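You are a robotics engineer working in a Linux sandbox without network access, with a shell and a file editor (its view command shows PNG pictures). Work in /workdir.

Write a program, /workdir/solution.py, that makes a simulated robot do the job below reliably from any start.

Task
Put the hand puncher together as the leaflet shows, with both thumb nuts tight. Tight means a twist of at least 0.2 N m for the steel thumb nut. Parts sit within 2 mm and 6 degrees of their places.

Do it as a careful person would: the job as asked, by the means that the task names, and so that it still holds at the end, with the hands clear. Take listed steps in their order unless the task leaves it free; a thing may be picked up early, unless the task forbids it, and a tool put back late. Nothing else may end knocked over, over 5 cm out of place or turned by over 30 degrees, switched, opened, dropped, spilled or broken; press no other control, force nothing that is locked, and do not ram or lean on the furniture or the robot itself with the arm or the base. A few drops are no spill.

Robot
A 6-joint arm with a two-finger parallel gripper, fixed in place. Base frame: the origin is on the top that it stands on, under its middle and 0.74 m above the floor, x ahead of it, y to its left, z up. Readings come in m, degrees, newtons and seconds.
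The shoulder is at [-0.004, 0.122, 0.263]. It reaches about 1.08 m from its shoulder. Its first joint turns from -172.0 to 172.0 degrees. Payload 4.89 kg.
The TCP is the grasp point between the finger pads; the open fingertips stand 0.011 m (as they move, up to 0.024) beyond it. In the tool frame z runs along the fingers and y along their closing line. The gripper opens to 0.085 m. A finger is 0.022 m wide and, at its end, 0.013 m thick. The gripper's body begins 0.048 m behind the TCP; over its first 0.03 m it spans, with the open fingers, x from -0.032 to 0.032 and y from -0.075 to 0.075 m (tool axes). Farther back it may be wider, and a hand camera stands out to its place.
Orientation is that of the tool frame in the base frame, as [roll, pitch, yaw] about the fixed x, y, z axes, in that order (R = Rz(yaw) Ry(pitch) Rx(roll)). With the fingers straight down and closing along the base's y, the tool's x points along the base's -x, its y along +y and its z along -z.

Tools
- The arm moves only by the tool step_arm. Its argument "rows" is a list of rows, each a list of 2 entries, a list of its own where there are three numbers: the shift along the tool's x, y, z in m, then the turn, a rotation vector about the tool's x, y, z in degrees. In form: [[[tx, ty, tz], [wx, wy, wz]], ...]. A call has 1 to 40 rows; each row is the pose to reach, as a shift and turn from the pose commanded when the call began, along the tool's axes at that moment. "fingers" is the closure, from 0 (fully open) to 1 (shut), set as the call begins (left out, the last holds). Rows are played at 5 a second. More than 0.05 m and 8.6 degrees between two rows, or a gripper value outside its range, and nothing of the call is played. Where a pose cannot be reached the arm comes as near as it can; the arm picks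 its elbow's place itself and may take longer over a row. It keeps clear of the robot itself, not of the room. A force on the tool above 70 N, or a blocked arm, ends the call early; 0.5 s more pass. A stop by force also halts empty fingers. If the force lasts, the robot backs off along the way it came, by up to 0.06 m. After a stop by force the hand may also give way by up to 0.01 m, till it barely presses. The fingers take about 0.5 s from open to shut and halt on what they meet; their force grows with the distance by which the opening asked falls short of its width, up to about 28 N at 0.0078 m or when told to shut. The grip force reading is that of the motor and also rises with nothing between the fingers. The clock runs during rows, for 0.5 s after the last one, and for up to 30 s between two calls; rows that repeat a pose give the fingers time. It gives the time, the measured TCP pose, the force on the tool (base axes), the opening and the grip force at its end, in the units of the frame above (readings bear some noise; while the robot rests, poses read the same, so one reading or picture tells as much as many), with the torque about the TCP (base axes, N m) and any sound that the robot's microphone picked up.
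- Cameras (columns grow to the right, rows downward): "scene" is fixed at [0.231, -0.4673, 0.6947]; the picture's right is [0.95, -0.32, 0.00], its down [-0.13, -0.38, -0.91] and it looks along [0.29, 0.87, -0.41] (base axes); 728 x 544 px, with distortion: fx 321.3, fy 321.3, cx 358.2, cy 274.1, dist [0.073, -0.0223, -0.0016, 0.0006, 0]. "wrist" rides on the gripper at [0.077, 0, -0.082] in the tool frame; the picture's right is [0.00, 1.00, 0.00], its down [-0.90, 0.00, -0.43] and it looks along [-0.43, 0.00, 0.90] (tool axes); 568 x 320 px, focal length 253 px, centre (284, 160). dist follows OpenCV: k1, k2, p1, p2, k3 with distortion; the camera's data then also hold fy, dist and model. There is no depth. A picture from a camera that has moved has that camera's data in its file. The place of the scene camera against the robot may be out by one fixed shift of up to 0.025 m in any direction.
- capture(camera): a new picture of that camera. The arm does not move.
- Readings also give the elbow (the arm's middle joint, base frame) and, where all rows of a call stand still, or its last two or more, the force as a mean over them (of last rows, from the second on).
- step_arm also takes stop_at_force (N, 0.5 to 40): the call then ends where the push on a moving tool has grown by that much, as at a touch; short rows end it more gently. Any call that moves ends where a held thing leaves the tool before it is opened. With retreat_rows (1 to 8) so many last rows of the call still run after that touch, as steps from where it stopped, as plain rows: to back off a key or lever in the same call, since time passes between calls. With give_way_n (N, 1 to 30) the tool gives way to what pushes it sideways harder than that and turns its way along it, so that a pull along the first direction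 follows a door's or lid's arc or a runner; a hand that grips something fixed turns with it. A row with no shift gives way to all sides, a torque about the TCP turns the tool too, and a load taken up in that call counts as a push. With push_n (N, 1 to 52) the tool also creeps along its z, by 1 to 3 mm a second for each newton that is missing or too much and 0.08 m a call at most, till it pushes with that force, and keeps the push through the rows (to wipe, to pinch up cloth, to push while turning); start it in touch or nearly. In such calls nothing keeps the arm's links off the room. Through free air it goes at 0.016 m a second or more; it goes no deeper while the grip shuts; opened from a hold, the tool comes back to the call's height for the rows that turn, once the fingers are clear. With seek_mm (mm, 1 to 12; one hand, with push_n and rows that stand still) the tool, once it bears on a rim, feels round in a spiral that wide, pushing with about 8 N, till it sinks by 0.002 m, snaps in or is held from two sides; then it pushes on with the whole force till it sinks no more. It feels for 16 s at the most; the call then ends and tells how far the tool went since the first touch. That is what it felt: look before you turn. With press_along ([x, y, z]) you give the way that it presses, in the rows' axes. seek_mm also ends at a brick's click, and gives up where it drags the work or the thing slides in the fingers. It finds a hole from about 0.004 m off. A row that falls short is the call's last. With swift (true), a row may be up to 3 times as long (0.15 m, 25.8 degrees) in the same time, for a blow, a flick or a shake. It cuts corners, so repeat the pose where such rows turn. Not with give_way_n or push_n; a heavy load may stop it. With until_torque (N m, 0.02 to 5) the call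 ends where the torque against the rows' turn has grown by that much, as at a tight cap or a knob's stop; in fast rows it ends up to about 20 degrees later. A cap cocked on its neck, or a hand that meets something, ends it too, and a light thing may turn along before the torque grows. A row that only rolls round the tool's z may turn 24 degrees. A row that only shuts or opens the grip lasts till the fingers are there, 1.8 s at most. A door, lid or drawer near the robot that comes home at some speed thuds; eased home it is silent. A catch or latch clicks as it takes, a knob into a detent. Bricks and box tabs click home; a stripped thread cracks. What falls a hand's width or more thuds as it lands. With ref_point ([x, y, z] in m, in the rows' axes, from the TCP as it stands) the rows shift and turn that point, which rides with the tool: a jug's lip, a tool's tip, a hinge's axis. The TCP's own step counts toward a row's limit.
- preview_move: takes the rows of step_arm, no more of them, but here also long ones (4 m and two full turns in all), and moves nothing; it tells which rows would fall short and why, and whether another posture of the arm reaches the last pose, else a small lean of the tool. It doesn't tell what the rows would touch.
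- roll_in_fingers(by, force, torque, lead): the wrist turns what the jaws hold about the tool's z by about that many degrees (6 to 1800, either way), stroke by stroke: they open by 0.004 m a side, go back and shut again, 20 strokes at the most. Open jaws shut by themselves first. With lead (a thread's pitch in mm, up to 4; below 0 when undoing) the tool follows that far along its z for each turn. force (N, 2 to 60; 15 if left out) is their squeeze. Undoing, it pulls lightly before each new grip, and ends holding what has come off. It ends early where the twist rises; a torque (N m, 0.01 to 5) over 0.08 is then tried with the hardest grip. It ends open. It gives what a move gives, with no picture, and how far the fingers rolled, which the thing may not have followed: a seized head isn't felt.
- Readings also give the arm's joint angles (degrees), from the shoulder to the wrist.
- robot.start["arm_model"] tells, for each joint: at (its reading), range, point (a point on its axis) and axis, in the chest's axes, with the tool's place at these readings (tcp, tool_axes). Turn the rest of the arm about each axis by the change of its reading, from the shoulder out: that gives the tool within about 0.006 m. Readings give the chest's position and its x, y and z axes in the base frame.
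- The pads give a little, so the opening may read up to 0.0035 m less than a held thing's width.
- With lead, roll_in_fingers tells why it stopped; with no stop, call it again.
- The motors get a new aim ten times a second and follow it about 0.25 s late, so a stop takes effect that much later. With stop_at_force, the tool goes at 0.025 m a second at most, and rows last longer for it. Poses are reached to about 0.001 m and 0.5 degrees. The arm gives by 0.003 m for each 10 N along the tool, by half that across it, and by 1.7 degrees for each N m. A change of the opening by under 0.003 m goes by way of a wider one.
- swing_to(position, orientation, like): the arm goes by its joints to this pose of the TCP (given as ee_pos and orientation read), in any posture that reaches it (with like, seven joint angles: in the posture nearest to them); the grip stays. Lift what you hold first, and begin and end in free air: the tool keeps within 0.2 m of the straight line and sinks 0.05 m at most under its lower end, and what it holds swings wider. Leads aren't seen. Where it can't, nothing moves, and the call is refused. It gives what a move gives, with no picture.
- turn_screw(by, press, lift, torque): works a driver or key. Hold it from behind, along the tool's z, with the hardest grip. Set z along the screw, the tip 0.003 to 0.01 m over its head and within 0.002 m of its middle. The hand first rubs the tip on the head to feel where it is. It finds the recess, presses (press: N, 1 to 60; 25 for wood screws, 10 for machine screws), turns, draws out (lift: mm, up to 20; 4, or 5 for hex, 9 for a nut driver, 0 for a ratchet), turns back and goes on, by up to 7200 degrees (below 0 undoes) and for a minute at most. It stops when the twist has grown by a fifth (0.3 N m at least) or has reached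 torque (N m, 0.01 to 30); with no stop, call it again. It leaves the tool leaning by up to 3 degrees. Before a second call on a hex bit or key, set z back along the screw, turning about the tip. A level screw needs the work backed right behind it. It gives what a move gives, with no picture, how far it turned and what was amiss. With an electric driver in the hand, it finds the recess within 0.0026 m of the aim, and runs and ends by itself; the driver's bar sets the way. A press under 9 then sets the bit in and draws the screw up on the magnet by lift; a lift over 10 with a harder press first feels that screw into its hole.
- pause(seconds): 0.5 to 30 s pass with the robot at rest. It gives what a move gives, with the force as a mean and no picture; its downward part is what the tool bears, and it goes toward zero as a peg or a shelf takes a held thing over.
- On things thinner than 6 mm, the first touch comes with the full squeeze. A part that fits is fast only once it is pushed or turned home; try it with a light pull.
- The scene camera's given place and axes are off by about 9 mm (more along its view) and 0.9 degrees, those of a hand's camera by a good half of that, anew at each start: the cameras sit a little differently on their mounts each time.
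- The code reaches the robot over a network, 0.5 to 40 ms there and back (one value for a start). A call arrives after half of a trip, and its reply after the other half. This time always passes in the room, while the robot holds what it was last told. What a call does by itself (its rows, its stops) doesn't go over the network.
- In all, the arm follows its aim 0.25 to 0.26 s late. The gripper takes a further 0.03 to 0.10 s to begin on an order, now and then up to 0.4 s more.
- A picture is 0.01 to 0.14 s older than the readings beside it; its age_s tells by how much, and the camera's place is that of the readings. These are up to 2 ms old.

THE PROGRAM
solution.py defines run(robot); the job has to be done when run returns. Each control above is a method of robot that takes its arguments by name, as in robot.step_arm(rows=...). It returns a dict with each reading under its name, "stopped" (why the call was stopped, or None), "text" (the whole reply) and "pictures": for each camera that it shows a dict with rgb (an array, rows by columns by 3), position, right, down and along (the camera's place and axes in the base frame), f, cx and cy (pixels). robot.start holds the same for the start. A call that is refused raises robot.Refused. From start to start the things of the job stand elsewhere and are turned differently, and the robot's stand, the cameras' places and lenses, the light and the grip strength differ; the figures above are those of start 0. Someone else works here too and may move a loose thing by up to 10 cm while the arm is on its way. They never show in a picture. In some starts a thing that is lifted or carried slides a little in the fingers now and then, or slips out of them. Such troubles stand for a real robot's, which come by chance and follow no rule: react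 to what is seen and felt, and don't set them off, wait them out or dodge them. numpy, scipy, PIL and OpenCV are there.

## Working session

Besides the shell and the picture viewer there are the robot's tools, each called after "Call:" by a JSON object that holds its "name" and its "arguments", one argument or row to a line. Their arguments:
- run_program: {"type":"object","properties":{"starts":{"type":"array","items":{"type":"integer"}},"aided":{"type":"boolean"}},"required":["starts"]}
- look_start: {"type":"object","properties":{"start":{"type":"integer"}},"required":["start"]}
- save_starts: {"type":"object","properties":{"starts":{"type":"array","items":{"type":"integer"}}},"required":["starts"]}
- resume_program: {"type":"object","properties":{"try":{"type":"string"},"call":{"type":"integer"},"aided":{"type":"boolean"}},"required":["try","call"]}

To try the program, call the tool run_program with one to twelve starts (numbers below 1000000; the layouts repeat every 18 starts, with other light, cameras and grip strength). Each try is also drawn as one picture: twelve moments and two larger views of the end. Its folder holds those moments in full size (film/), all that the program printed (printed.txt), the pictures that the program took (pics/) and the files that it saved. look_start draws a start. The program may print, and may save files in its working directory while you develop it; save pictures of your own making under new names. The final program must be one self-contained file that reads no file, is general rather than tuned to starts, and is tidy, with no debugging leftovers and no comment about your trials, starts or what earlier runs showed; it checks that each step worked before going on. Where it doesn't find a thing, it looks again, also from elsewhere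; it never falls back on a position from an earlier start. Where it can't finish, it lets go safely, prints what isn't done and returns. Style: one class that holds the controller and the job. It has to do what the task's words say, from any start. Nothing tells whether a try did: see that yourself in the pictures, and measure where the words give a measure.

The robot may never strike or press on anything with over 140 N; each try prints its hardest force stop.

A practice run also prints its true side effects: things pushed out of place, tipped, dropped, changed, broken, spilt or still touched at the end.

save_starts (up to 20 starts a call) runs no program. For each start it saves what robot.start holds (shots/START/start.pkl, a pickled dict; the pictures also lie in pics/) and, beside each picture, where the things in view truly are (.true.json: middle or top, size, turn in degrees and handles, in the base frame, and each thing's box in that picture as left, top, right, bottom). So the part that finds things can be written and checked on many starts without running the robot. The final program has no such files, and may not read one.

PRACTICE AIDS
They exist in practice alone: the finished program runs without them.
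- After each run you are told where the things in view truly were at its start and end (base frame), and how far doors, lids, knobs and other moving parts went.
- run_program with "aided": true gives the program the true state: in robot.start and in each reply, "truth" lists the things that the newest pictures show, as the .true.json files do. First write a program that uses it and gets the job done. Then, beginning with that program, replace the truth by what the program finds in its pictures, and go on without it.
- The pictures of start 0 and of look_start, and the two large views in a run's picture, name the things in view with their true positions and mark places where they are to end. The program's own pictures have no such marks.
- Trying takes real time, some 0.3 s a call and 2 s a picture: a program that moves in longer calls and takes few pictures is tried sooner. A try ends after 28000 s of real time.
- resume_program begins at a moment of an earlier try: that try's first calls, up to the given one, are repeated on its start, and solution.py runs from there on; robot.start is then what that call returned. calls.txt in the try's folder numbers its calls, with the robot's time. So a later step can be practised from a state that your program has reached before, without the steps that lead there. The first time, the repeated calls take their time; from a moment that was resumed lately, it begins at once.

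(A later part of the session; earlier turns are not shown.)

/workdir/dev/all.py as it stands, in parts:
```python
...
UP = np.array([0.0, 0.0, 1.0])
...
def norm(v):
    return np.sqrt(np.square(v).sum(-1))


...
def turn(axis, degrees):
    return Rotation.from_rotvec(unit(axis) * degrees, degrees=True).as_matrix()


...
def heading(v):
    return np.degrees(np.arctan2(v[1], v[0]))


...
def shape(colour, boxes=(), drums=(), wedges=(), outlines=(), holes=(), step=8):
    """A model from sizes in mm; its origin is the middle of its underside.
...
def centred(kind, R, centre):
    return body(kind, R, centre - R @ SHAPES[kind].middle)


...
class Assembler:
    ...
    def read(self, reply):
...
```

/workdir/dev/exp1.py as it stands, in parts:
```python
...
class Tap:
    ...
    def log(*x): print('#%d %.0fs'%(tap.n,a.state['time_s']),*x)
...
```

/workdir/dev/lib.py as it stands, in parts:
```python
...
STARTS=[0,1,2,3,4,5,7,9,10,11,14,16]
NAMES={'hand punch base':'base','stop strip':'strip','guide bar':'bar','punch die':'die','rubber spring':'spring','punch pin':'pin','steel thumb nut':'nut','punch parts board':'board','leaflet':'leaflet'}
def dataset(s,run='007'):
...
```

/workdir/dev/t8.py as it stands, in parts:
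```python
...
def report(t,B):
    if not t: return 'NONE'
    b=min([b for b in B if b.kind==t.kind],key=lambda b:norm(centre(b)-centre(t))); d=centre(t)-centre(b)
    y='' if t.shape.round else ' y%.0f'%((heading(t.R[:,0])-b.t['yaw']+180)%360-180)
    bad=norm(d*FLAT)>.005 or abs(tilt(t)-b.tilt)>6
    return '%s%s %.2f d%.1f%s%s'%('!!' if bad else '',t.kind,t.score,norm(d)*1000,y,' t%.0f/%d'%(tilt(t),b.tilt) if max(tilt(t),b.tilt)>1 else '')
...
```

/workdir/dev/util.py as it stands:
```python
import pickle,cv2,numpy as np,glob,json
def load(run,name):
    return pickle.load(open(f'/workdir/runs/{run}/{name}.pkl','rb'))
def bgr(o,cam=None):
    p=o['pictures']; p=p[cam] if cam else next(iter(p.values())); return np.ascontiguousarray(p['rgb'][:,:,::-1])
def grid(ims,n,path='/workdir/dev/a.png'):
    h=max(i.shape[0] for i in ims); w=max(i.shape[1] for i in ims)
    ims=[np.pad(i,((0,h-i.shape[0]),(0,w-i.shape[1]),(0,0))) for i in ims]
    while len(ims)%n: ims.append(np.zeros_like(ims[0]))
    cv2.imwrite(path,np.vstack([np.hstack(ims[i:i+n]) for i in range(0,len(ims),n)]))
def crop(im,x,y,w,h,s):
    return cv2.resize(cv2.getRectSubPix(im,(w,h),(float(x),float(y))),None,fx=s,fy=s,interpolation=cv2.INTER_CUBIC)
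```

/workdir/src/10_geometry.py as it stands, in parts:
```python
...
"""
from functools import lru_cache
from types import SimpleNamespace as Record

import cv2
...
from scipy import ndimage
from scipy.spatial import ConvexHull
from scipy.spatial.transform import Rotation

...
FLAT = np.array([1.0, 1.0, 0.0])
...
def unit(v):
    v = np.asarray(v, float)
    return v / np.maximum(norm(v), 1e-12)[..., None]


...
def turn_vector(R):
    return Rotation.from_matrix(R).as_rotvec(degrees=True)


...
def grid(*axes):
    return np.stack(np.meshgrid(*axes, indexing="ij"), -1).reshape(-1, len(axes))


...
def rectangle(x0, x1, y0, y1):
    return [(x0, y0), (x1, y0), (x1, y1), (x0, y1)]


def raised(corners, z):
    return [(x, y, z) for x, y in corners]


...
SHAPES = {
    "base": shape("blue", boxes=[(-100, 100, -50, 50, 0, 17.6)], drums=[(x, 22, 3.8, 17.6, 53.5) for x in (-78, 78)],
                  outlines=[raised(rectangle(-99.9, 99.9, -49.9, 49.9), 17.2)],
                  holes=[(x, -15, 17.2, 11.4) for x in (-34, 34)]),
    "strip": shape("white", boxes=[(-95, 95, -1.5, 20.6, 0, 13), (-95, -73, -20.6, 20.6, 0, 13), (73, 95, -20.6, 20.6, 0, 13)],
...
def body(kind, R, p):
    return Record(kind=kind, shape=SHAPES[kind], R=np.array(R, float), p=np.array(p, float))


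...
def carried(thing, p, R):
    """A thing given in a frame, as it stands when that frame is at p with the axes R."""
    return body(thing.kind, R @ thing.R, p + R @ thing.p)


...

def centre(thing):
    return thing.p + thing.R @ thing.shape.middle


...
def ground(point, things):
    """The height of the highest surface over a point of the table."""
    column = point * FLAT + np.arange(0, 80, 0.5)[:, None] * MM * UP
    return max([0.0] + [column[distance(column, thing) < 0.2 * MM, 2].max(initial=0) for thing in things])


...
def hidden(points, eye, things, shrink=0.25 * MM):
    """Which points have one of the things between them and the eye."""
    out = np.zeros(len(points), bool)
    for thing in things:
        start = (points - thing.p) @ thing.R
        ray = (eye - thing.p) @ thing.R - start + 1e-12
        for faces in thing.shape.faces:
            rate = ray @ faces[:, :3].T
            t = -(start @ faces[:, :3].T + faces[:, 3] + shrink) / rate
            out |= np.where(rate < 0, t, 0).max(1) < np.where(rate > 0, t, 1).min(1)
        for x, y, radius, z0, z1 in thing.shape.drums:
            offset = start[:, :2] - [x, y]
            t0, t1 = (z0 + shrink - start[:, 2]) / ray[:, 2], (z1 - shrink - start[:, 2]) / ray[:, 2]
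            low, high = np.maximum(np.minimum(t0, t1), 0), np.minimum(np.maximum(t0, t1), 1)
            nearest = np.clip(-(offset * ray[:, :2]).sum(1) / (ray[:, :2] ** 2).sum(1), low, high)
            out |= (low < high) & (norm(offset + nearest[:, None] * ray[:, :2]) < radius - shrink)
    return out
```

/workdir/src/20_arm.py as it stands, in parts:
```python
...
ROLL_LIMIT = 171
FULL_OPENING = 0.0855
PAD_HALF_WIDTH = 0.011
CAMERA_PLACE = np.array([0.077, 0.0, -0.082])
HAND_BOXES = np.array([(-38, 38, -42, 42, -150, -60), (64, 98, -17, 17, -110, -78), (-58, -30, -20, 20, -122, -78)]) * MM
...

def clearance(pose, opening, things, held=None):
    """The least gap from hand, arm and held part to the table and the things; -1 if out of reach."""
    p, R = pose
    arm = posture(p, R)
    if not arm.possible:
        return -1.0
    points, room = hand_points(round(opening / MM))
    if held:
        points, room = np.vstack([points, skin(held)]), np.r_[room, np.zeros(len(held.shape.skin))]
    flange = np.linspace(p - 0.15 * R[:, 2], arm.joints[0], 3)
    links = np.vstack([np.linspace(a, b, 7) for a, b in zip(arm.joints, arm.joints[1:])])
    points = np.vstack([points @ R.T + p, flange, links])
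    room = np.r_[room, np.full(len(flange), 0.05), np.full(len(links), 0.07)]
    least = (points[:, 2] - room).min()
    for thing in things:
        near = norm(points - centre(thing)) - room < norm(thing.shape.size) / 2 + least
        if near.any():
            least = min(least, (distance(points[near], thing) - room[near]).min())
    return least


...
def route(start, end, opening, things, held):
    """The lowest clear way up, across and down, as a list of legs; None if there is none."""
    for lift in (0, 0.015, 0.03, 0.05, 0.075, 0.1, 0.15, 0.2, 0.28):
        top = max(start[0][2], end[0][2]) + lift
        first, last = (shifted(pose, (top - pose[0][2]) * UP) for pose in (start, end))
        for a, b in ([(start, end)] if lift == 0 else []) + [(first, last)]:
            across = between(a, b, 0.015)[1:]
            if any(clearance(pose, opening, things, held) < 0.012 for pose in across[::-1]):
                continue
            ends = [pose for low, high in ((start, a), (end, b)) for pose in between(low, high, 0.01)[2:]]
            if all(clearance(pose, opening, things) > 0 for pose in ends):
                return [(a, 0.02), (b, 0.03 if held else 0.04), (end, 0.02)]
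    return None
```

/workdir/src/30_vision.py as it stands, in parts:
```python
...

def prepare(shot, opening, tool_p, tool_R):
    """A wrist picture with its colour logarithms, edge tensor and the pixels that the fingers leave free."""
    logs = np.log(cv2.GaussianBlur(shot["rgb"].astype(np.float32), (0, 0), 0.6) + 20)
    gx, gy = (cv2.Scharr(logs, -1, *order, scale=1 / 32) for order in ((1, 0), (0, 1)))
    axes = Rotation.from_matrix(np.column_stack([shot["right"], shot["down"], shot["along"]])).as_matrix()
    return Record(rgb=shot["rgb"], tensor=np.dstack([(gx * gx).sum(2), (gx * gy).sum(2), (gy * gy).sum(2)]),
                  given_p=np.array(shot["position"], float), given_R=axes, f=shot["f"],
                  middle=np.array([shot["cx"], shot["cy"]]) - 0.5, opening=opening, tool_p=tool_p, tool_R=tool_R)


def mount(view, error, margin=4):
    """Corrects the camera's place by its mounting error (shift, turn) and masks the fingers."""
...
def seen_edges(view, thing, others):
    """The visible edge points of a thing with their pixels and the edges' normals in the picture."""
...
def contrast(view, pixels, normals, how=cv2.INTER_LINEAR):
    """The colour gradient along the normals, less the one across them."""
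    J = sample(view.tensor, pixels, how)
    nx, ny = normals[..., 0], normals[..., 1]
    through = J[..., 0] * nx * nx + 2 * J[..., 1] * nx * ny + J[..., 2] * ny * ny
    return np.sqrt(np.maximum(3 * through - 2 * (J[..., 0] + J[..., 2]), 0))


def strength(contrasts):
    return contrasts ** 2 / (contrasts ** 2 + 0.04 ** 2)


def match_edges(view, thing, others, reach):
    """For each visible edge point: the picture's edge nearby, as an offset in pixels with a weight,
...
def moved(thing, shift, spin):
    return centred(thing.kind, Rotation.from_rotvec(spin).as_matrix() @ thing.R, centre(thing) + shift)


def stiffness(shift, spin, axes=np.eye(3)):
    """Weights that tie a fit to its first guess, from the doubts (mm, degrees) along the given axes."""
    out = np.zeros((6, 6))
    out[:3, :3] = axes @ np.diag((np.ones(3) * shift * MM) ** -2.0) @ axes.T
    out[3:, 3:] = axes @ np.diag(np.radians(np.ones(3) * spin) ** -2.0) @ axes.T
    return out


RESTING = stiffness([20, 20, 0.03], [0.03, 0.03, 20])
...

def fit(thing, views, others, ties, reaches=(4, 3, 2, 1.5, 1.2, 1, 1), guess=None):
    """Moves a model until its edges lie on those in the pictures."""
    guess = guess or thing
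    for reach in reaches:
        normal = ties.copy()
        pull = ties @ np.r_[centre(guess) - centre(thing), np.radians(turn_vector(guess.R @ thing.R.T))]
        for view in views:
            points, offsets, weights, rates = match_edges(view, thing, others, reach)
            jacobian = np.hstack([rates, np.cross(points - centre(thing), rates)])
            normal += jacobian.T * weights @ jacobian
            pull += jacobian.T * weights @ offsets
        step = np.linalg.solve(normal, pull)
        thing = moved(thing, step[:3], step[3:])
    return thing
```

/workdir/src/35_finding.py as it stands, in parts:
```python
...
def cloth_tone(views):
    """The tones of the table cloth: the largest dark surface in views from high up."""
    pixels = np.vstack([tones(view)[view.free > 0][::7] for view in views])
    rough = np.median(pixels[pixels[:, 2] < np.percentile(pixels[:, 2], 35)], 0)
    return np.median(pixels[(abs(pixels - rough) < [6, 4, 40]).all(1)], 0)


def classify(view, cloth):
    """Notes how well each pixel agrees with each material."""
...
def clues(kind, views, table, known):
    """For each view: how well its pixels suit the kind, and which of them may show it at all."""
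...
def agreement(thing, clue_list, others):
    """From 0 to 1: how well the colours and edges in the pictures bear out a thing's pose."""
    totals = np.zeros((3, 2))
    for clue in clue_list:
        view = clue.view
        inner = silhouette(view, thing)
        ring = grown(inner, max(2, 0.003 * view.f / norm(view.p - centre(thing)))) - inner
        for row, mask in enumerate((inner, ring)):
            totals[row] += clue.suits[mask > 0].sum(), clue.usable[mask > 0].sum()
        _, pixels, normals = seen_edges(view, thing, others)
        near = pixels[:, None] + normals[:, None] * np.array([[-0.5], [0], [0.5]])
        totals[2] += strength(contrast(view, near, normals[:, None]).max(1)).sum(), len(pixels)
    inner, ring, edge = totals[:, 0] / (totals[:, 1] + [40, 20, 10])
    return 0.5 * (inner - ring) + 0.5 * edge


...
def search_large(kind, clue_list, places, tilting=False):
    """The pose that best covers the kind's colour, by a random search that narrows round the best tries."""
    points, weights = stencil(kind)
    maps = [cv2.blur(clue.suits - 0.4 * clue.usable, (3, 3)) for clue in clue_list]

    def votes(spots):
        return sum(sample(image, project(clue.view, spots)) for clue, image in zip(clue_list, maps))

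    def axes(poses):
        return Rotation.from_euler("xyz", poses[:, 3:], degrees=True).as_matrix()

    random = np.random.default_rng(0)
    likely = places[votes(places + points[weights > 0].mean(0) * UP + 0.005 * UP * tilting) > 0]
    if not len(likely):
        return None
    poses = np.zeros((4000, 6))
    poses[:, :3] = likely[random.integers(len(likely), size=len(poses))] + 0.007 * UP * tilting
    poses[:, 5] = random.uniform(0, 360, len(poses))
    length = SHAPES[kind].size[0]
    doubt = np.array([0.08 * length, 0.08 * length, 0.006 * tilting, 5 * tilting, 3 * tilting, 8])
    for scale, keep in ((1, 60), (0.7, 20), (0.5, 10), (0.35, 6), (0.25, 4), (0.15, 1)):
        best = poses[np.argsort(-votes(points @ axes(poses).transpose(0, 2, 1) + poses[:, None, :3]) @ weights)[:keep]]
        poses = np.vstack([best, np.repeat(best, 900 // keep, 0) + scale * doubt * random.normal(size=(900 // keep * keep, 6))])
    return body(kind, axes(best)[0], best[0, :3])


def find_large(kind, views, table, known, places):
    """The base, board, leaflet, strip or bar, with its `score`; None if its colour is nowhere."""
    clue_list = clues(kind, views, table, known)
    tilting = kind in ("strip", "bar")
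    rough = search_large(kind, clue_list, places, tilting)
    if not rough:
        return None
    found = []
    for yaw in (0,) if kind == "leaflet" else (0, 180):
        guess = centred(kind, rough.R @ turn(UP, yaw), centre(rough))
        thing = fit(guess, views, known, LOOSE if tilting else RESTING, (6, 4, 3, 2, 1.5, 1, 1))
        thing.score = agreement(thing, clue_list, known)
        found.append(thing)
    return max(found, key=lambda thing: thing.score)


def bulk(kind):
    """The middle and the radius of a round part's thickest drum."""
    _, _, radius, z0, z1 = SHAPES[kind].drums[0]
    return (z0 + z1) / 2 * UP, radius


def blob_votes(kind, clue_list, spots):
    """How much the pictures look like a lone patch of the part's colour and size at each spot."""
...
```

View /workdir/dev/a.png

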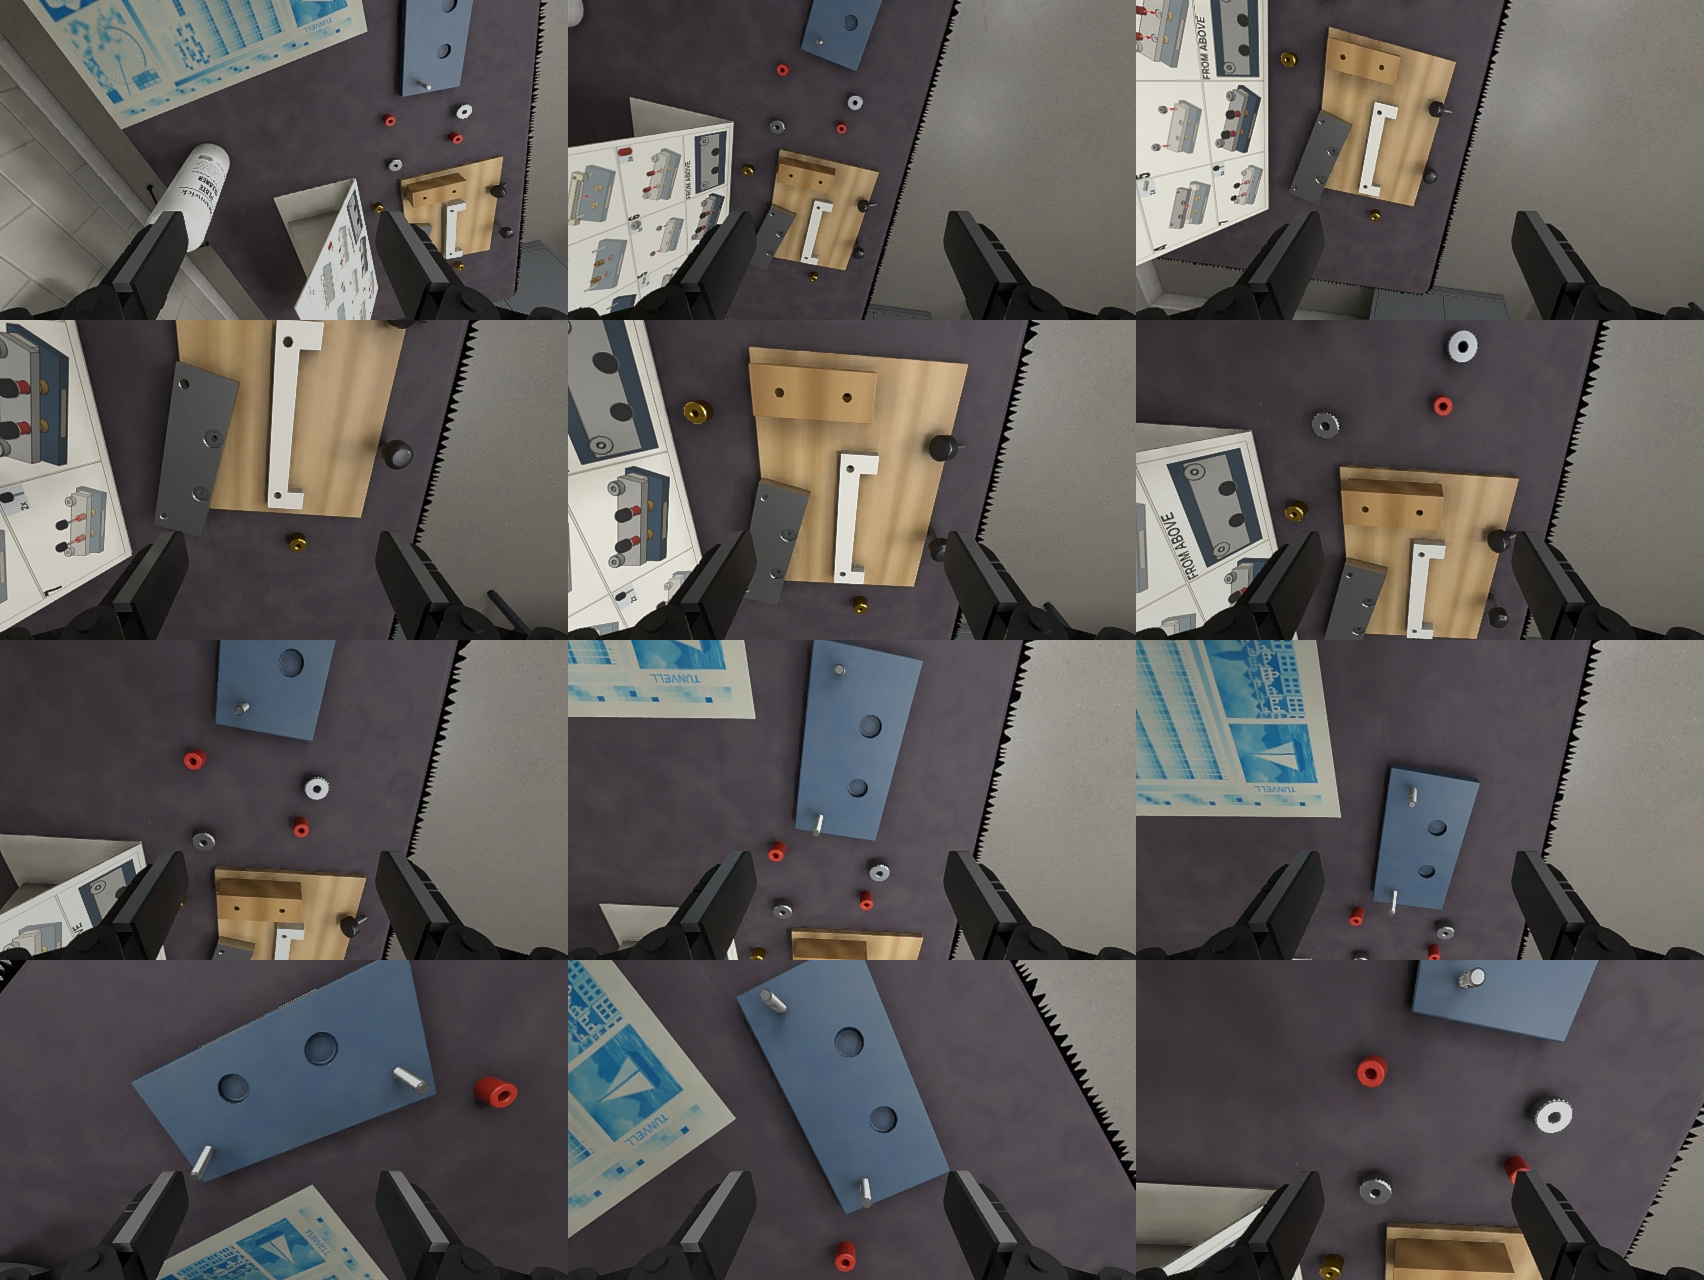

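```bash
cd /workdir/dev; ls ../shots; cat > lay.py <<'E'
from lib import *
import json
def layout(s):
    T={}
    for f in glob.glob(f'/workdir/shots/{s}/**/*.true.json',recursive=True):
        j=json.load(open(f)); j=j['things'] if isinstance(j,dict) else j
        for t in j:
            if t['name'] in NAMES: T[(NAMES[t['name']],tuple(np.round(t['centre'],2)))]=t
    out=[]
    for k,t in T.items():
        b=centred(k[0],turn(UP,t['yaw']),np.array(t['centre'])); b.tilt=t['tilt']; b.t=t; out.append(b)
    return out
if __name__=='__main__':
  for s in range(18):
    B=layout(s); o=pickle.load(open(f'/workdir/shots/{s}/start.pkl','rb'))
    f=lambda k:' '.join('%s r%.2f h%4.0f y%4.0f'%(k[:4],norm(b.p[:2]),heading(b.p),b.t['yaw']) for b in B if b.kind==k) or k+' ?'
    sm=[b for b in B if b.shape.round]
    print('%2d'%s,f('base'),'|',f('board'),'|',f('leaflet'),'|',f('strip'),'|',f('bar'),'| n%d h %.0f..%.0f r %.2f..%.2f'%(len(sm),min(heading(b.p) for b in sm),max(heading(b.p) for b in sm),min(norm(b.p[:2]) for b in sm),max(norm(b.p[:2]) for b in sm)),np.round(o['ee_pos'],2))
E
python3 lay.py
```

```text
0
1
10
11
12
13
14
15
16
17
2
3
4
5
6
7
8
9
 0 base r0.46 h  11 y 171 | board ? | leaflet ? | stri r0.94 h   6 y 177 | bar r0.97 h  -0 y 162 | n8 h -4..14 r 0.58..1.10 [0.43 0.34 0.32]
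 1 base r0.49 h   6 y 173 | board ? | leaflet ? | stri r1.00 h   5 y -38 | bar r0.94 h  -7 y 153 | n8 h -13..8 r 0.53..0.88 [ 0.38 -0.32  0.35]
 2 base r0.57 h -18 y -40 | board ? | leaflet ? | stri r1.08 h -33 y 135 | bar r0.94 h -36 y 135 | n8 h -40..-19 r 0.67..1.05 [0.46 0.16 0.31]
 3 base r0.45 h   1 y-162 | board ? | leaflet ? | stri r0.93 h   1 y 180 | bar r0.97 h  -5 y 175 | n8 h -11..11 r 0.64..1.11 [ 0.43 -0.36  0.26]
 4 base r0.49 h   2 y -94 | board ? | leaflet ? | stri r0.88 h   0 y 178 | bar r0.99 h  -4 y 178 | n8 h -15..10 r 0.63..1.03 [0.4  0.26 0.27]
 5 base r0.55 h   3 y -90 | board ? | leaf r0.86 h -23 y-177 | stri r1.06 h   4 y-173 | bar r0.94 h  -8 y  -9 | n8 h -8..4 r 0.64..0.97 [ 0.52 -0.34  0.27]
 6 base r0.49 h  -3 y 122 | board ? | leaflet ? | stri r0.95 h   2 y-178 | bar r0.96 h  -3 y-178 | n8 h -10..9 r 0.62..1.11 [ 0.52 -0.01  0.33]
 7 base r0.49 h   8 y  16 | boar r0.90 h   2 y 176 | leaflet ? | stri r1.00 h  -8 y-178 | bar r0.94 h  -2 y 176 | n8 h -14..4 r 0.54..1.11 [0.56 0.09 0.3 ]
 8 base r0.56 h   4 y-179 | board ? | leaflet ? | stri r0.93 h   1 y 180 | bar r0.93 h  -4 y 180 | n8 h -12..10 r 0.54..1.06 [ 0.49 -0.02  0.25]
 9 base r0.55 h -17 y 106 | board ? | leaflet ? | stri r0.95 h -32 y 135 | bar r0.94 h -39 y -42 | n8 h -42..-21 r 0.56..1.09 [ 0.16 -0.54  0.31]
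10 base r0.45 h -45 y 157 | board ? | leaflet ? | stri r0.91 h -42 y 136 | bar r0.93 h -51 y -55 | n8 h -54..-36 r 0.60..1.08 [ 0.42 -0.12  0.27]
11 base r0.50 h -32 y 121 | board ? | leaf r0.85 h -58 y 141 | stri r0.94 h -37 y -51 | bar r0.93 h -43 y 135 | n7 h -47..-32 r 0.65..1.08 [ 0.28 -0.48  0.29]
12 base r0.57 h -30 y -92 | board ? | leaflet ? | stri r0.94 h -38 y 135 | bar r0.93 h -43 y 135 | n8 h -50..-27 r 0.57..1.09 [ 0.53 -0.19  0.32]
13 base r0.48 h   3 y  42 | board ? | leaflet ? | stri r0.93 h   2 y 178 | bar r0.95 h  -2 y   1 | n8 h -13..10 r 0.65..1.11 [0.52 0.17 0.35]
14 base r0.56 h  14 y-155 | board ? | leaflet ? | stri r1.08 h  10 y 166 | bar r0.93 h   2 y 180 | n8 h -2..15 r 0.60..1.08 [0.41 0.27 0.32]
15 base r0.62 h   3 y -93 | board ? | leaflet ? | stri r1.10 h   8 y-150 | bar r0.93 h  -1 y 180 | n8 h -6..13 r 0.53..0.98 [0.43 0.1  0.32]
16 base r0.63 h -18 y  24 | board ? | leaflet ? | stri r1.04 h -29 y 136 | bar r1.08 h -35 y 165 | n8 h -37..-19 r 0.76..0.91 [ 0.46 -0.14  0.3 ]
17 base r0.51 h  13 y 130 | board ? | leaf r0.90 h -17 y-169 | stri r1.09 h   9 y  42 | bar r0.93 h   2 y 180 | n8 h -6..17 r 0.62..0.96 [ 0.53 -0.23  0.29]
```

```bash
cd /workdir; grep -v "^\[" runs/008_start4/printed.txt | cut -c1-330 | head -110
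```

```text
#14 29s cal [ 1.87 -1.38 -9.08] [492.45  12.72  -0.  ]
#19 36s die fit-truth [-0.4  -0.13 -0.  ]
#26 48s  approach False [ 0.1  -0.27  0.31] lean 0
#31 55s  shut 0.0221 30.4 [ 0.   0.7 -0.6] [-0.3   0.03 -0.09]
#37 66s  inhand [-0.74  0.01  0.81] [ 0.03 -1.76  0.  ] base [ 0.25  0.39 -0.  ] open 0.0221 F [-0.3  0.1 -0.6]
#42 74s  down True [ 0.   -0.29  2.4 ] [1.3 0.9 0.1] [-0.02, -0.06, 0.0]
#43 79s  seek stopped in row 2: it sank and bears again, or is held from two sides; the commanded pose is now the measured one [ 0.8   0.61 -0.4 ] [-0.6 -0.7  0.9] 's z of: [280.0, -60.0] | the tool went since the first touch: [0.0007, 0.0008, 0.0001] | chest position: [0.0001, 0.0, 0.2631] | chest axes: [[1.0, 0.0, 0.0], [0.0, 
#44 80s  down True [ 0.8   0.71 -0.4 ] [0.4 0.8 0.2] [0.02, 0.04, 0.01]
#47 84s  truth [-0.43  1.2  -0.7 ] 0 [0.011, 0.028]
#52 93s die fit-truth [ 0.21 -0.69  0.  ]
#59 106s  approach False [ 0.09  1.09 -0.2 ] lean 0
#61 108s  shut 0.0212 30.7 [-0.3  0.3 -0.1] [-0.01 -0.31  0.  ]
#67 120s  inhand [-0.83  0.11  0.2 ] [ 0.02 -1.99  0.  ] base [-0.08  0.24 -0.  ] open 0.0212 F [-0.1  0.7 -0.4]
#72 128s  down True [ 0.08  0.6  -0.61] [ 1.3  0.  -0.1] [-0.03, -0.03, 0.05]
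#75 132s  truth [-1.18 -0.29 -0.71] 0 [0.011, 0.028]
#80 140s strip fit-truth [-0.53 -0.13 -0.  ]
#87 153s  approach False [ 0.38 -0.23  0.01] lean 0
#92 160s  shut 0.0221 30.6 [ 0.  -0.1 -0.4] [-0.32 -0.43  0.81]
#99 171s  inhand [-0.25  0.07  0.46] [0.08 0.46 0.24] base [-0.01 -0.14 -0.  ] open 0.0221 F [-0.2 -0.8  0. ]
#104 178s  down True [-0.03  0.36 36.1 ] [ 0.  -0.4 -0.6] [0.02, 0.03, 0.02]
#105 191s  seek stopped in row 2: it sank and bears again, or is held from two sides; the commanded pose is now the measured one [1.47 0.26 0.5 ] [-0.6 -0.7  0.2]  z of: [270.0, -70.0] | the tool went since the first touch: [0.0013, -0.0001, -0.0001] | chest position: [0.0001, 0.0, 0.2631] | chest axes: [[1.0, 0.0, 0.0], [0.0, 1
#106 192s  down True [1.47 0.26 0.5 ] [-0.5  1.  -0.5] [-0.11, -0.01, 0.03]
#109 196s  truth [-1.18  1.    1.3 ] 0 [0.018, 0.031]
#114 205s bar fit-truth [-0.56 -0.71 -0.  ]
#121 220s  approach False [-0.07 -0.24  0.39] lean 5
#126 226s  shut 0.0583 30.3 [ 0.5  0.2 -1. ] [-0.27  0.36  0.29]
#133 239s  inhand [-0.29  0.16  0.37] [-0.01  0.23  0.28] base [ 0.19 -0.01 -0.  ] open 0.0583 F [ 0.2  0.2 -3.4]
#138 251s  down True [-0.07  0.37  0.7 ] [-0.1  0.1 -3.9] [0.02, 0.02, -0.01]
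#141 254s  truth [-0.51 -0.08  0.8 ] 0 [0.031, 0.045]
#146 265s nut fit-truth [-0.51 -0.59  0.  ]
#153 281s  approach False [ 0.51 -0.21  0.67] lean 0
#158 287s  shut 0.0003 23.7 [ 0.7 -0.8  0.8] [-0.49  0.59 -0.23]
#165 298s  inhand [-0.13  0.   -0.07] [-0.   -0.02  0.  ] base [-0.46 -1.02  0.  ] open 0.0003 F [-0.2 -0.4 -0.1]
#170 305s  down True [ 0.13 -0.05  7.92] [-1.  -0.2 -0.9] [0.02, 0.0, -0.01]
#171 307s  roll the jaws are shut, and hold nothing [ 0.23 -0.05  7.82] [-0.1 -1.1 -0.1] ['orientation: [-179.9, 0.3, -39.7]', 'mean force: [-0.09, 0.11, 0.25]', 'wrist_torque: [0.01, 0.01, -0.03]', 'opening: 0.0003', 'grip_force: 24.0', 'fingers rolled: 0.0', 'strokes: 0', 'stopped: the jaws are shut, and hold nothing']
#172 307s [{'name': 'steel thumb nut', 'centre': [0.797, -0.149, 0.008], 'size': [0.027, 0.027, 0.015], 'yaw': 170.0, 'tilt': 0, 'foot_top_z': [0.0, 0.015]}, {'name': 'steel thumb nut', 'centre': [0.623, -0.038, 0.008], 'size': [0.027, 0.027, 0.015], 'yaw': -34.0, 'tilt': 0, 'foot_top_z': [0.0, 0.015]}]
#173 310s  roll the jaws are shut, and hold nothing [ 0.23 -0.05  7.82] [ 0.  -0.1  0.5] ['orientation: [-179.9, 0.3, -39.7]', 'mean force: [0.23, -0.09, 0.18]', 'wrist_torque: [0.03, -0.01, -0.01]', 'opening: 0.0003', 'grip_force: 24.1', 'fingers rolled: 0.0', 'strokes: 0', 'stopped: the jaws are shut, and hold nothing']
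#174 310s [{'name': 'steel thumb nut', 'centre': [0.797, -0.149, 0.008], 'size': [0.027, 0.027, 0.015], 'yaw': 170.0, 'tilt': 0, 'foot_top_z': [0.0, 0.015]}, {'name': 'steel thumb nut', 'centre': [0.623, -0.038, 0.008], 'size': [0.027, 0.027, 0.015], 'yaw': -34.0, 'tilt': 0, 'foot_top_z': [0.0, 0.015]}]
#175 312s  roll the jaws are shut, and hold nothing [ 0.23 -0.05  7.82] [ 0.7 -0.1 -0.7] ['orientation: [-179.9, 0.3, -39.7]', 'mean force: [0.03, 0.15, 0.16]', 'wrist_torque: [-0.03, 0.02, 0.0]', 'opening: 0.0003', 'grip_force: 23.8', 'fingers rolled: 0.0', 'strokes: 0', 'stopped: the jaws are shut, and hold nothing']
#176 312s [{'name': 'steel thumb nut', 'centre': [0.797, -0.149, 0.008], 'size': [0.027, 0.027, 0.015], 'yaw': 170.0, 'tilt': 0, 'foot_top_z': [0.0, 0.015]}, {'name': 'steel thumb nut', 'centre': [0.623, -0.038, 0.008], 'size': [0.027, 0.027, 0.015], 'yaw': -34.0, 'tilt': 0, 'foot_top_z': [0.0, 0.015]}]
#177 314s  roll the jaws are shut, and hold nothing [ 0.23 -0.05  7.82] [-0.8 -0.6 -0.8] ['orientation: [-179.9, 0.3, -39.7]', 'mean force: [-0.1, 0.11, 0.24]', 'wrist_torque: [-0.04, 0.01, -0.02]', 'opening: 0.0003', 'grip_force: 23.5', 'fingers rolled: 0.0', 'strokes: 0', 'stopped: the jaws are shut, and hold nothing']
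#178 314s [{'name': 'steel thumb nut', 'centre': [0.797, -0.149, 0.008], 'size': [0.027, 0.027, 0.015], 'yaw': 170.0, 'tilt': 0, 'foot_top_z': [0.0, 0.015]}, {'name': 'steel thumb nut', 'centre': [0.623, -0.038, 0.008], 'size': [0.027, 0.027, 0.015], 'yaw': -34.0, 'tilt': 0, 'foot_top_z': [0.0, 0.015]}]
#181 317s  truth [119.84 111.66 -43.7 ] 0 [0.0, 0.015]
#186 327s nut fit-truth [-0.58 -0.19  0.  ]
#193 339s  approach False [-0.02  0.39  0.68] lean 0
#198 346s  shut 0.0267 30.8 [ 0.  -0.3 -0.3] [ 0.28 -0.11 -0.22]
#205 357s  inhand [-0.16  0.04 -0.41] [ 0.03 -0.41  0.  ] base [-0.44  1.18 -0.  ] open 0.0267 F [ 0.2  0.  -0.4]
#210 364s  down True [0.21 0.75 8.19] [-1.   1.   0.3] [0.0, -0.02, -0.03]
#211 425s  roll None [-0.09  0.25  2.59] [ 0.1 -1.   0.3] ['orientation: [-179.3, -0.1, 0.9]', 'mean force: [0.02, 0.11, -0.11]', 'wrist_torque: [-0.02, 0.02, -0.02]', 'opening: 0.04', 'grip_force: 0.1', 'fingers rolled: 1210.0', 'strokes: 7']
#212 425s [{'name': 'steel thumb nut', 'centre': [0.509, -0.066, 0.056], 'size': [0.027, 0.027, 0.015], 'yaw': 42.0, 'tilt': 0, 'foot_top_z': [0.048, 0.063]}, {'name': 'steel thumb nut', 'centre': [0.623, -0.038, 0.008], 'size': [0.027, 0.027, 0.015], 'yaw': -34.0, 'tilt': 0, 'foot_top_z': [0.0, 0.015]}]
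#213 500s  roll the twist at the wrist rose to the torque asked for [-1.09 -0.05 -0.81] [ 0.5 -0.4 -0.5] ['orientation: [179.3, -0.8, 153.4]', 'mean force: [0.11, -0.08, -0.05]', 'wrist_torque: [0.0, 0.0, 0.02]', 'opening: 0.04', 'grip_force: 0.0', 'fingers rolled: 980.0', 'strokes: 8', 'stopped: the twist at the wrist rose to t
#214 500s [{'name': 'steel thumb nut', 'centre': [0.508, -0.067, 0.052], 'size': [0.027, 0.027, 0.015], 'yaw': 141.0, 'tilt': 0, 'foot_top_z': [0.045, 0.06]}, {'name': 'steel thumb nut', 'centre': [0.623, -0.038, 0.008], 'size': [0.027, 0.027, 0.015], 'yaw': -34.0, 'tilt': 0, 'foot_top_z': [0.0, 0.015]}]
#217 503s  truth [ 0.51 -1.14  0.29] 0 [0.045, 0.06]
#222 511s spring fit-truth [-0.19 -0.54 -0.  ]
#229 525s  approach False [-0.31  0.24  0.77] lean 0
#234 531s  shut 0.0184 30.8 [-0.7 -0.2  0.3] [ 0.79  0.34 -0.43]
#238 540s  inhand [-0.01 -0.08  1.4 ] [-0.02 -0.63 -0.  ] base [ 0.02 -0.25  0.  ] open 0.0184 F [-0.1 -0.4  0.5]
#243 547s  down True [0.7  0.25 1.9 ] [-0.1  0.3 -0.4] [0.03, 0.0, 0.03]
#244 552s  seek stopped in row 2: it sank and bears again, or is held from two sides; the commanded pose is now the measured one [1.2  1.15 1.9 ] [-0.8 -1.1  0.1] s z of: [150.0, -190.0] | the tool went since the first touch: [0.0003, 0.0008, 0.0001] | chest position: [0.0001, 0.0, 0.2631] | chest axes: [[1.0, 0.0, 0.0], [0.0, 1
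#245 553s  down True [1.1  1.15 1.9 ] [0.5 0.3 0.9] [-0.02, -0.01, 0.01]
#248 557s  truth [-0.36  0.2   1.8 ] 0 [0.042, 0.062]
#253 568s spring fit-truth [-0.89 -0.13 -0.  ]
#260 582s  approach False [-0.    0.04 -0.02] lean 20
#265 588s  shut 0.0185 30.5 [-0.2  0.   0.1] [ 0.1   0.04 -0.12]
#271 602s  inhand [-0.02  0.08  0.58] [ 0.05 -1.61  0.02] base [-1.07 -0.5  -0.  ] open 0.0185 F [-0.2 -0.6 -0.6]
#276 609s  down True [ 0.5  -0.17  4.49] [ 0.1 -0.6  1.2] [-0.04, 0.02, -0.02]
#277 614s  seek stopped in row 2: it sank and bears again, or is held from two sides; the commanded pose is now the measured one [-1.5  -0.37  1.69] [0.3 0.3 1.2] z of: [20.0, -330.0] | the tool went since the first touch: [-0.0019, -0.0003, -0.0024] | chest position: [0.0001, 0.0, 0.2631] | chest axes: [[1.0, 0.0, 0.0], [0.0, 1
#278 615s  down True [-1.6  -0.37  1.79] [-0.4 -0.1  0.8] [-0.01, 0.02, -0.02]
#281 619s  truth [-0.11 -1.22  1.79] 0 [0.042, 0.062]
#286 625s pin fit-truth [-0.67 -0.04 -0.  ]
#293 638s  approach False [-0.63  0.14  0.05] lean 0
#298 644s  shut 0.0276 31.2 [ 0.2 -0.5  0.2] [-0.13  0.24 -0.45]
#304 655s  inhand [-0.38  0.04  0.97] [-0.08  1.41  0.  ] base [-0.68 -0.74  0.  ] open 0.0276 F [ 1.  -0.1  0. ]
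#309 666s  down True [-0.04 -0.23 12.2 ] [0.5 0.  0.6] [-0.01, 0.0, 0.03]
#310 672s  seek stopped in row 2: it sank and bears again, or is held from two sides; the commanded pose is now the measured one [-1.14  1.87  3.1 ] [-0.4 -0.2  0.5] ol's z of: [10.0, -330.0] | the tool went since the first touch: [-0.0009, 0.0017, 0.0] | chest position: [0.0001, 0.0, 0.2631] | chest axes: [[1.0, 0.0, 0.0], [0.0
#311 673s  down True [-1.04  1.97  3.1 ] [0.  0.1 1.8] [0.03, 0.0, 0.01]
#314 676s  truth [-1.35  0.14  3.  ] 0 [0.032, 0.081]
#319 685s pin fit-truth [-0.5  -0.27 -0.  ]
#326 699s  approach False [-0.1  -0.43  0.35] lean 0
#330 704s  shut 0.0276 31.6 [0.  0.1 0. ] [ 0.    0.07 -0.15]
#336 716s  inhand [-1.01  0.08  1.53] [ 0.12  1.38 -0.  ] base [-0.85 -0.58 -0.  ] open 0.0276 F [-0.3  1.   0.1]
#341 723s  down True [ 0.97 -0.1  32.09] [-0.4  0.6  1.1] [-0.01, -0.01, 0.04]
#342 729s  seek stopped in row 2: it sank and bears again, or is held from two sides; the commanded pose is now the measured one [ 0.17 -0.4   3.39] [-0.5 -0.6  0.2] z of: [20.0, -320.0] | the tool went since the first touch: [-0.0005, -0.0002, -0.0098] | chest position: [0.0001, 0.0, 0.2631] | chest axes: [[1.0, 0.0, 0.0], [0.0
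#343 730s  down True [ 0.17 -0.4   3.39] [-0.1 -0.5 -0.8] [-0.01, 0.01, -0.05]
#346 733s  truth [-0.17 -0.22  2.99] 1 [0.032, 0.081]
```

```bash
cd /workdir; python3 - <<'E'
import re
def sub(path, old, new):
    s=open(path).read(); assert s.count(old)==1,(path,old,s.count(old)); open(path,'w').write(s.replace(old,new))
g='src/10_geometry.py'
sub(g,'''    for thing in things:
        start = (points - thing.p) @ thing.R
        ray = (eye - thing.p) @ thing.R - start + 1e-12
''','''    sight = unit(points - eye)
    for thing in things:
        offset = centre(thing) - eye
        if not (offset @ offset - (sight @ offset) ** 2 < thing.shape.size @ thing.shape.size / 4).any():
            continue
        start = (points - thing.p) @ thing.R
        ray = (eye - thing.p) @ thing.R - start + 1e-12
''')
sub(g,'''def centre(thing):''','''def members(thing, riders):
    """A thing together with the parts that ride on it, which are given in its frame."""
    return [thing] + [carried(rider, thing.p, thing.R) for rider in riders]


def without(things, thing):
    return [other for other in things if other is not thing]


def centre(thing):''')
sub(g,'''boxes=[(-100, 100, -50, 50, 0, 17.6)], drums=[(x, 22, 3.8, 17.6, 53.5)''','''boxes=[(-100, 100, -50, 50, 0, 17.8)], drums=[(x, 22, 3.8, 17.8, 53.8)''')
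sub(g,'''outlines=[raised(rectangle(-99.9, 99.9, -49.9, 49.9), 17.2)],
                  holes=[(x, -15, 17.2, 11.4)''','''outlines=[raised(rectangle(-99.9, 99.9, -49.9, 49.9), 17.6)],
                  holes=[(x, -15, 17.6, 11.4)''')
a='src/20_arm.py'
sub(a,'''def clearance(pose, opening, things, held=None):
    """The least gap from hand, arm and held part to the table and the things; -1 if out of reach."""''','''def clearance(pose, opening, things, held=None, floor=0.0):
    """The least gap from hand, arm and held part to the floor and the things; -1 if out of reach."""''')
sub(a,"least = (points[:, 2] - room).min()","least = (points[:, 2] - room).min() - floor")
sub(a,"clearance(pose, opening, things, held) < 0.012 for","clearance(pose, opening, things, held, TALLEST_PART) < 0.012 for")
sub(a,"for lift in (0, 0.015, 0.03, 0.05, 0.075, 0.1, 0.15, 0.2, 0.28):","for lift in (0, 0.015, 0.03, 0.045, 0.06, 0.075, 0.1, 0.15, 0.2, 0.28):")
sub(a,"FULL_OPENING = 0.0855\n","FULL_OPENING = 0.0855\nTALLEST_PART = 0.05\n")
v='src/30_vision.py'
sub(v,'''def prepare(shot, opening, tool_p, tool_R):
    """A wrist picture with its colour logarithms, edge tensor and the pixels that the fingers leave free."""
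    logs = np.log(cv2.GaussianBlur(shot["rgb"].astype(np.float32), (0, 0), 0.6) + 20)
    gx, gy = (cv2.Scharr(logs, -1, *order, scale=1 / 32) for order in ((1, 0), (0, 1)))
''','''def edge_tensor(image):
    gx, gy = (np.atleast_3d(cv2.Scharr(image, cv2.CV_32F, *order, scale=1 / 32)) for order in ((1, 0), (0, 1)))
    return np.dstack([(gx * gx).sum(2), (gx * gy).sum(2), (gy * gy).sum(2)])


def prepare(shot, opening, tool_p, tool_R):
    """A wrist picture with its edges, the camera's data and the state of the hand."""
    logs = np.log(cv2.GaussianBlur(shot["rgb"].astype(np.float32), (0, 0), 0.6) + 20)
''')
sub(v,'''tensor=np.dstack([(gx * gx).sum(2), (gx * gy).sum(2), (gy * gy).sum(2)]),
                  given_p=np.array(shot["position"], float), given_R=axes, f=shot["f"],
                  middle''','''tensor=edge_tensor(logs), given_p=np.array(shot["position"], float), given_R=axes,
                  f=shot["f"], middle''')
s=open(v).read(); i=s.index('def fit(')
s=s[:i]+'''def departure(thing, guess):
    return np.r_[centre(thing) - centre(guess), np.radians(turn_vector(thing.R @ guess.R.T))]


def fit(thing, views, others, ties, reaches=(4, 3, 2, 1.5, 1.2, 1, 1), riders=()):
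    """Moves a model, and any that ride on it, until their edges lie on those in the pictures."""
    guess = thing
    for reach in reaches:
        normal, pull = ties.copy(), -ties @ departure(thing, guess)
        group = members(thing, riders)
        for view, member in product(views, group):
            points, offsets, weights, rates = match_edges(view, member, others + without(group, member), reach)
            jacobian = np.hstack([rates, np.cross(points - centre(thing), rates)])
            normal += jacobian.T * weights @ jacobian
            pull += jacobian.T * weights @ offsets
        step = np.linalg.solve(normal, pull)
        thing = moved(thing, step[:3], step[3:])
    return thing


def support(group, views, others):
    """From 0 to 1: the share of the things' visible edges that the pictures show."""
    shown, count = 0, 10
    for view, member in product(views, group):
        _, pixels, normals = seen_edges(view, member, others + without(group, member))
        near = pixels[:, None] + normals[:, None] * np.array([[-0.5], [0], [0.5]])
        shown += strength(contrast(view, near, normals[:, None]).max(1)).sum()
        count += len(pixels)
    return shown / count


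def calibrate(base, views, error, reaches):
    """Fits the base and the camera's mounting error together, to views from all round."""
    guess, ties = base, block_diag(RESTING, stiffness([4, 4, 10], 1))
    for reach in reaches:
        normal, pull = ties.copy(), -ties @ np.r_[departure(base, guess), error]
        for view in views:
            mount(view, error, margin=0)
            points, offsets, weights, rates = match_edges(view, base, [], reach)
            jacobian = np.hstack([rates, np.cross(points - centre(base), rates),
                                  -rates @ view.R, -np.cross(points - view.p, rates) @ view.R])
            normal += jacobian.T * weights @ jacobian
            pull += jacobian.T * weights @ offsets
        step = np.linalg.solve(normal, pull)
        base, error = moved(base, step[:3], step[3:6]), error + step[6:]
    return base, error
'''
open(v,'w').write(s)
sub(g,"from functools import lru_cache\n","from functools import lru_cache\nfrom itertools import product\n")
sub(g,"from scipy.spatial import ConvexHull\n","from scipy.linalg import block_diag\nfrom scipy.spatial import ConvexHull\n")
f='src/35_finding.py'
sub(f,'''    totals = np.zeros((3, 2))
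''','''    totals = np.zeros((2, 2))
''')
sub(f,'''        _, pixels, normals = seen_edges(view, thing, others)
        near = pixels[:, None] + normals[:, None] * np.array([[-0.5], [0], [0.5]])
        totals[2] += strength(contrast(view, near, normals[:, None]).max(1)).sum(), len(pixels)
    inner, ring, edge = totals[:, 0] / (totals[:, 1] + [40, 20, 10])
    return 0.5 * (inner - ring) + 0.5 * edge
''','''    inner, ring = totals[:, 0] / (totals[:, 1] + [40, 20])
    return 0.5 * (inner - ring) + 0.5 * support([thing], [clue.view for clue in clue_list], others)
''')
sub(f,'''        best = poses[np.argsort(-votes(points @ axes(poses).transpose(0, 2, 1) + poses[:, None, :3]) @ weights)[:keep]]
''','''        worth = votes(points @ axes(poses).transpose(0, 2, 1) + poses[:, None, :3]) @ weights
        if kind == "leaflet":
            worth -= 10 * (((eye - poses[:, :3]) * axes(poses)[:, :, 1]).sum(1) > 0)
        best = poses[np.argsort(-worth)[:keep]]
''')
sub(f,'''    random = np.random.default_rng(0)
''','''    random = np.random.default_rng(0)
    eye = np.mean([clue.view.p for clue in clue_list], axis=0)
''')
s=open(f).read(); i=s.index('def find_large('); j=s.index('def bulk(')
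s=s[:i]+'''def find_large(kind, views, table, known, places):
    """The base, board, leaflet, strip or bar, with its `score`; None if its colour is nowhere."""
    clue_list = clues(kind, views, table, known)
    tilting = kind in ("strip", "bar")
    rough = search_large(kind, clue_list, places, tilting)
    if not rough:
        return None
    found = []
    for yaw in (0,) if kind == "leaflet" else (0, 180):
        guess = centred(kind, rough.R @ turn(UP, yaw), centre(rough))
        level = turn(UP, heading(guess.R[:, 0]))
        floors = {ground(point, known) for point in np.linspace(guess.p - 0.01 * guess.R[:, 1], guess.p + 0.01 * guess.R[:, 1], 3)}
        guesses = [(body(kind, level, guess.p * FLAT + floor * UP), RESTING, 0) for floor in (floors if tilting else [0])]
        if tilting:
            guesses.append((guess, stiffness(6, [3, 8, 8], guess.R), 0.02))
        for start, ties, price in guesses:
            thing = fit(start, views, known, ties, (6, 4, 3, 2, 1.5, 1, 1))
            thing.score = agreement(thing, clue_list, known) - price
            found.append(thing)
    return max(found, key=lambda thing: thing.score)


'''+s[j:]
open(f,'w').write(s)
E
cd dev; cat > t9.py <<'E'
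from lib import *
from t8 import report
import time
E=pickle.load(open('cal.pkl','rb'))
for s in [int(a) for a in sys.argv[1:]] or STARTS:
    V,B=dataset(s); over=[V[n] for n in ('o0','o1','o2')]; ref=cloth_tone(over[:1]); ref2=cloth_tone(over[:2]); t0=time.time()
    for v in V.values(): classify(v,ref)
    places=grid(np.arange(.2,1.25,.01),np.arange(-1,.7,.01),[0.]); known=[]; out=[]
    b0=find_large('base',over[:1],None,[],places); out.append(report(b0,B))
    for k in ('leaflet','base','board'):
        t=find_large(k,over,None,known,places); out.append(report(t,B)); known.append(t)
    bs=[V['b%d'%k] for k in range(4)]
    blue=[Record(**{**vars(v),'tensor':edge_tensor(cv2.GaussianBlur(v.colour['blue'],(0,0),1.5))}) for v in bs]
    base,err=calibrate(known[1],blue,np.zeros(6),(24,18,12,8,6)); e1=err
    res=[]
    for yaw in (0,180):
        b,e=calibrate(centred('base',base.R@turn(UP,yaw),centre(base)),bs,err,(6,4,3,2,1.5,1.2,1,1,1))
        for v in bs: mount(v,e,0)
        b.score=support([b],bs,[]); res.append((b,e))
    b,e=max(res,key=lambda r:r[0].score)
    print(s,np.round(ref-ref2),', '.join(out),'|',report(b,B),'other %.2f'%min(r[0].score for r in res),e1[:3]*1000,(e-E[s])[:3]*1000,'%.0fs'%(time.time()-t0),flush=True)
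E
python3 t9.py
```

```text
0 [-0. -0.  9.] !!base 0.58 d15.6 y180, !!leaflet 0.67 d7.8 y-0, !!base 0.53 d13.3 y178, board 0.69 d1.5 y0 | base 0.91 d0.3 y-0 other 0.36 [3.511 3.902 6.014] [-0.389  0.411 -0.345] 8s
1 [-0. -0.  7.] !!base 0.82 d6.7 y-0, !!leaflet 0.79 d7.5 y0, !!base 0.59 d12.7 y0, !!board 0.61 d7.4 y-180 | base 0.89 d0.6 y-0 other 0.36 [-5.407  1.536  2.667] [-0.323  0.617 -0.325] 7s
2 [-0. -0. -1.] !!base 0.86 d10.6 y-0, !!leaflet 0.81 d12.4 y1, !!base 0.84 d10.5 y-1, !!board 0.76 d13.4 y-1 | base 0.90 d0.6 y-0 other 0.38 [-2.8    0.47   1.112] [-0.523  1.426 -0.226] 7s
3 [-0. -0.  4.] !!base 0.62 d5.0 y1, leaflet 0.77 d3.2 y-0, !!base 0.54 d6.6 y0, !!board 0.79 d6.5 y-0 | base 0.91 d0.5 y0 other 0.38 [-0.139 -0.15   0.616] [-0.134  0.343 -0.301] 6s
4 [-0. -0.  7.] !!base 0.88 d7.9 y0, !!leaflet 0.81 d6.5 y-0, !!base 0.76 d6.8 y-0, !!board 0.61 d16.2 y-178 | base 0.92 d0.6 y0 other 0.37 [ 1.809 -1.191 -8.017] [-0.975  1.277 -0.299] 6s
5 [-0. -0.  4.] !!base 0.76 d8.6 y-0, leaflet 0.74 d4.2 y1, !!base 0.65 d7.4 y0, !!board 0.51 d12.9 y-180 | base 0.93 d0.6 y1 other 0.36 [ 1.381  0.229 11.887] [-0.968 -0.507 -0.3  ] 6s
7 [-0. -0.  6.] !!base 0.91 d10.0 y-0, leaflet 0.81 d3.0 y-0, !!base 0.52 d16.7 y1, !!board 0.79 d5.8 y-1 | base 0.92 d0.3 y-0 other 0.37 [-2.55  -3.314 -6.157] [ 0.871  1.059 -0.292] 6s
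9 [-0. -0. -0.] base 0.72 d4.1 y1, !!leaflet 0.66 d12.5 y-0, base 0.69 d3.7 y1, !!board 0.49 d13.9 y-179 | base 0.90 d0.3 y0 other 0.37 [ 3.219 -1.458  9.426] [-0.295  0.05  -0.268] 6s
10 [-0.  0. -2.] !!base 0.50 d9.4 y1, !!leaflet 0.72 d7.8 y-0, !!base 0.39 d8.8 y0, !!board 0.43 d14.7 y-176 | base 0.90 d0.2 y-0 other 0.37 [-0.265  1.699 18.658] [ 0.101 -0.253 -0.319] 6s
11 [0. 0. 5.] !!base 0.83 d6.5 y0, !!leaflet 0.82 d6.3 y0, !!base 0.49 d9.8 y0, !!board 0.50 d27.7 y-180 | base 0.90 d0.4 y-0 other 0.36 [-0.946  2.222  2.968] [ 0.263  0.727 -0.318] 6s
14 [ 0. -0. 13.] !!base 0.89 d9.9 y1, leaflet 0.73 d3.5 y0, !!base 0.75 d5.4 y-0, !!board 0.55 d7.6 y-176 | base 0.91 d0.2 y0 other 0.38 [ 4.791  1.96  -1.622] [-0.167  0.833 -0.333] 6s
16 [-0. -0.  3.] base 0.89 d2.3 y-0, leaflet 0.71 d3.3 y-0, base 0.89 d2.3 y-0, !!board 0.55 d13.4 y-174 | base 0.92 d1.0 y-1 other 0.35 [-3.606  0.89  -0.412] [ 0.055  0.776 -0.357] 6s
```

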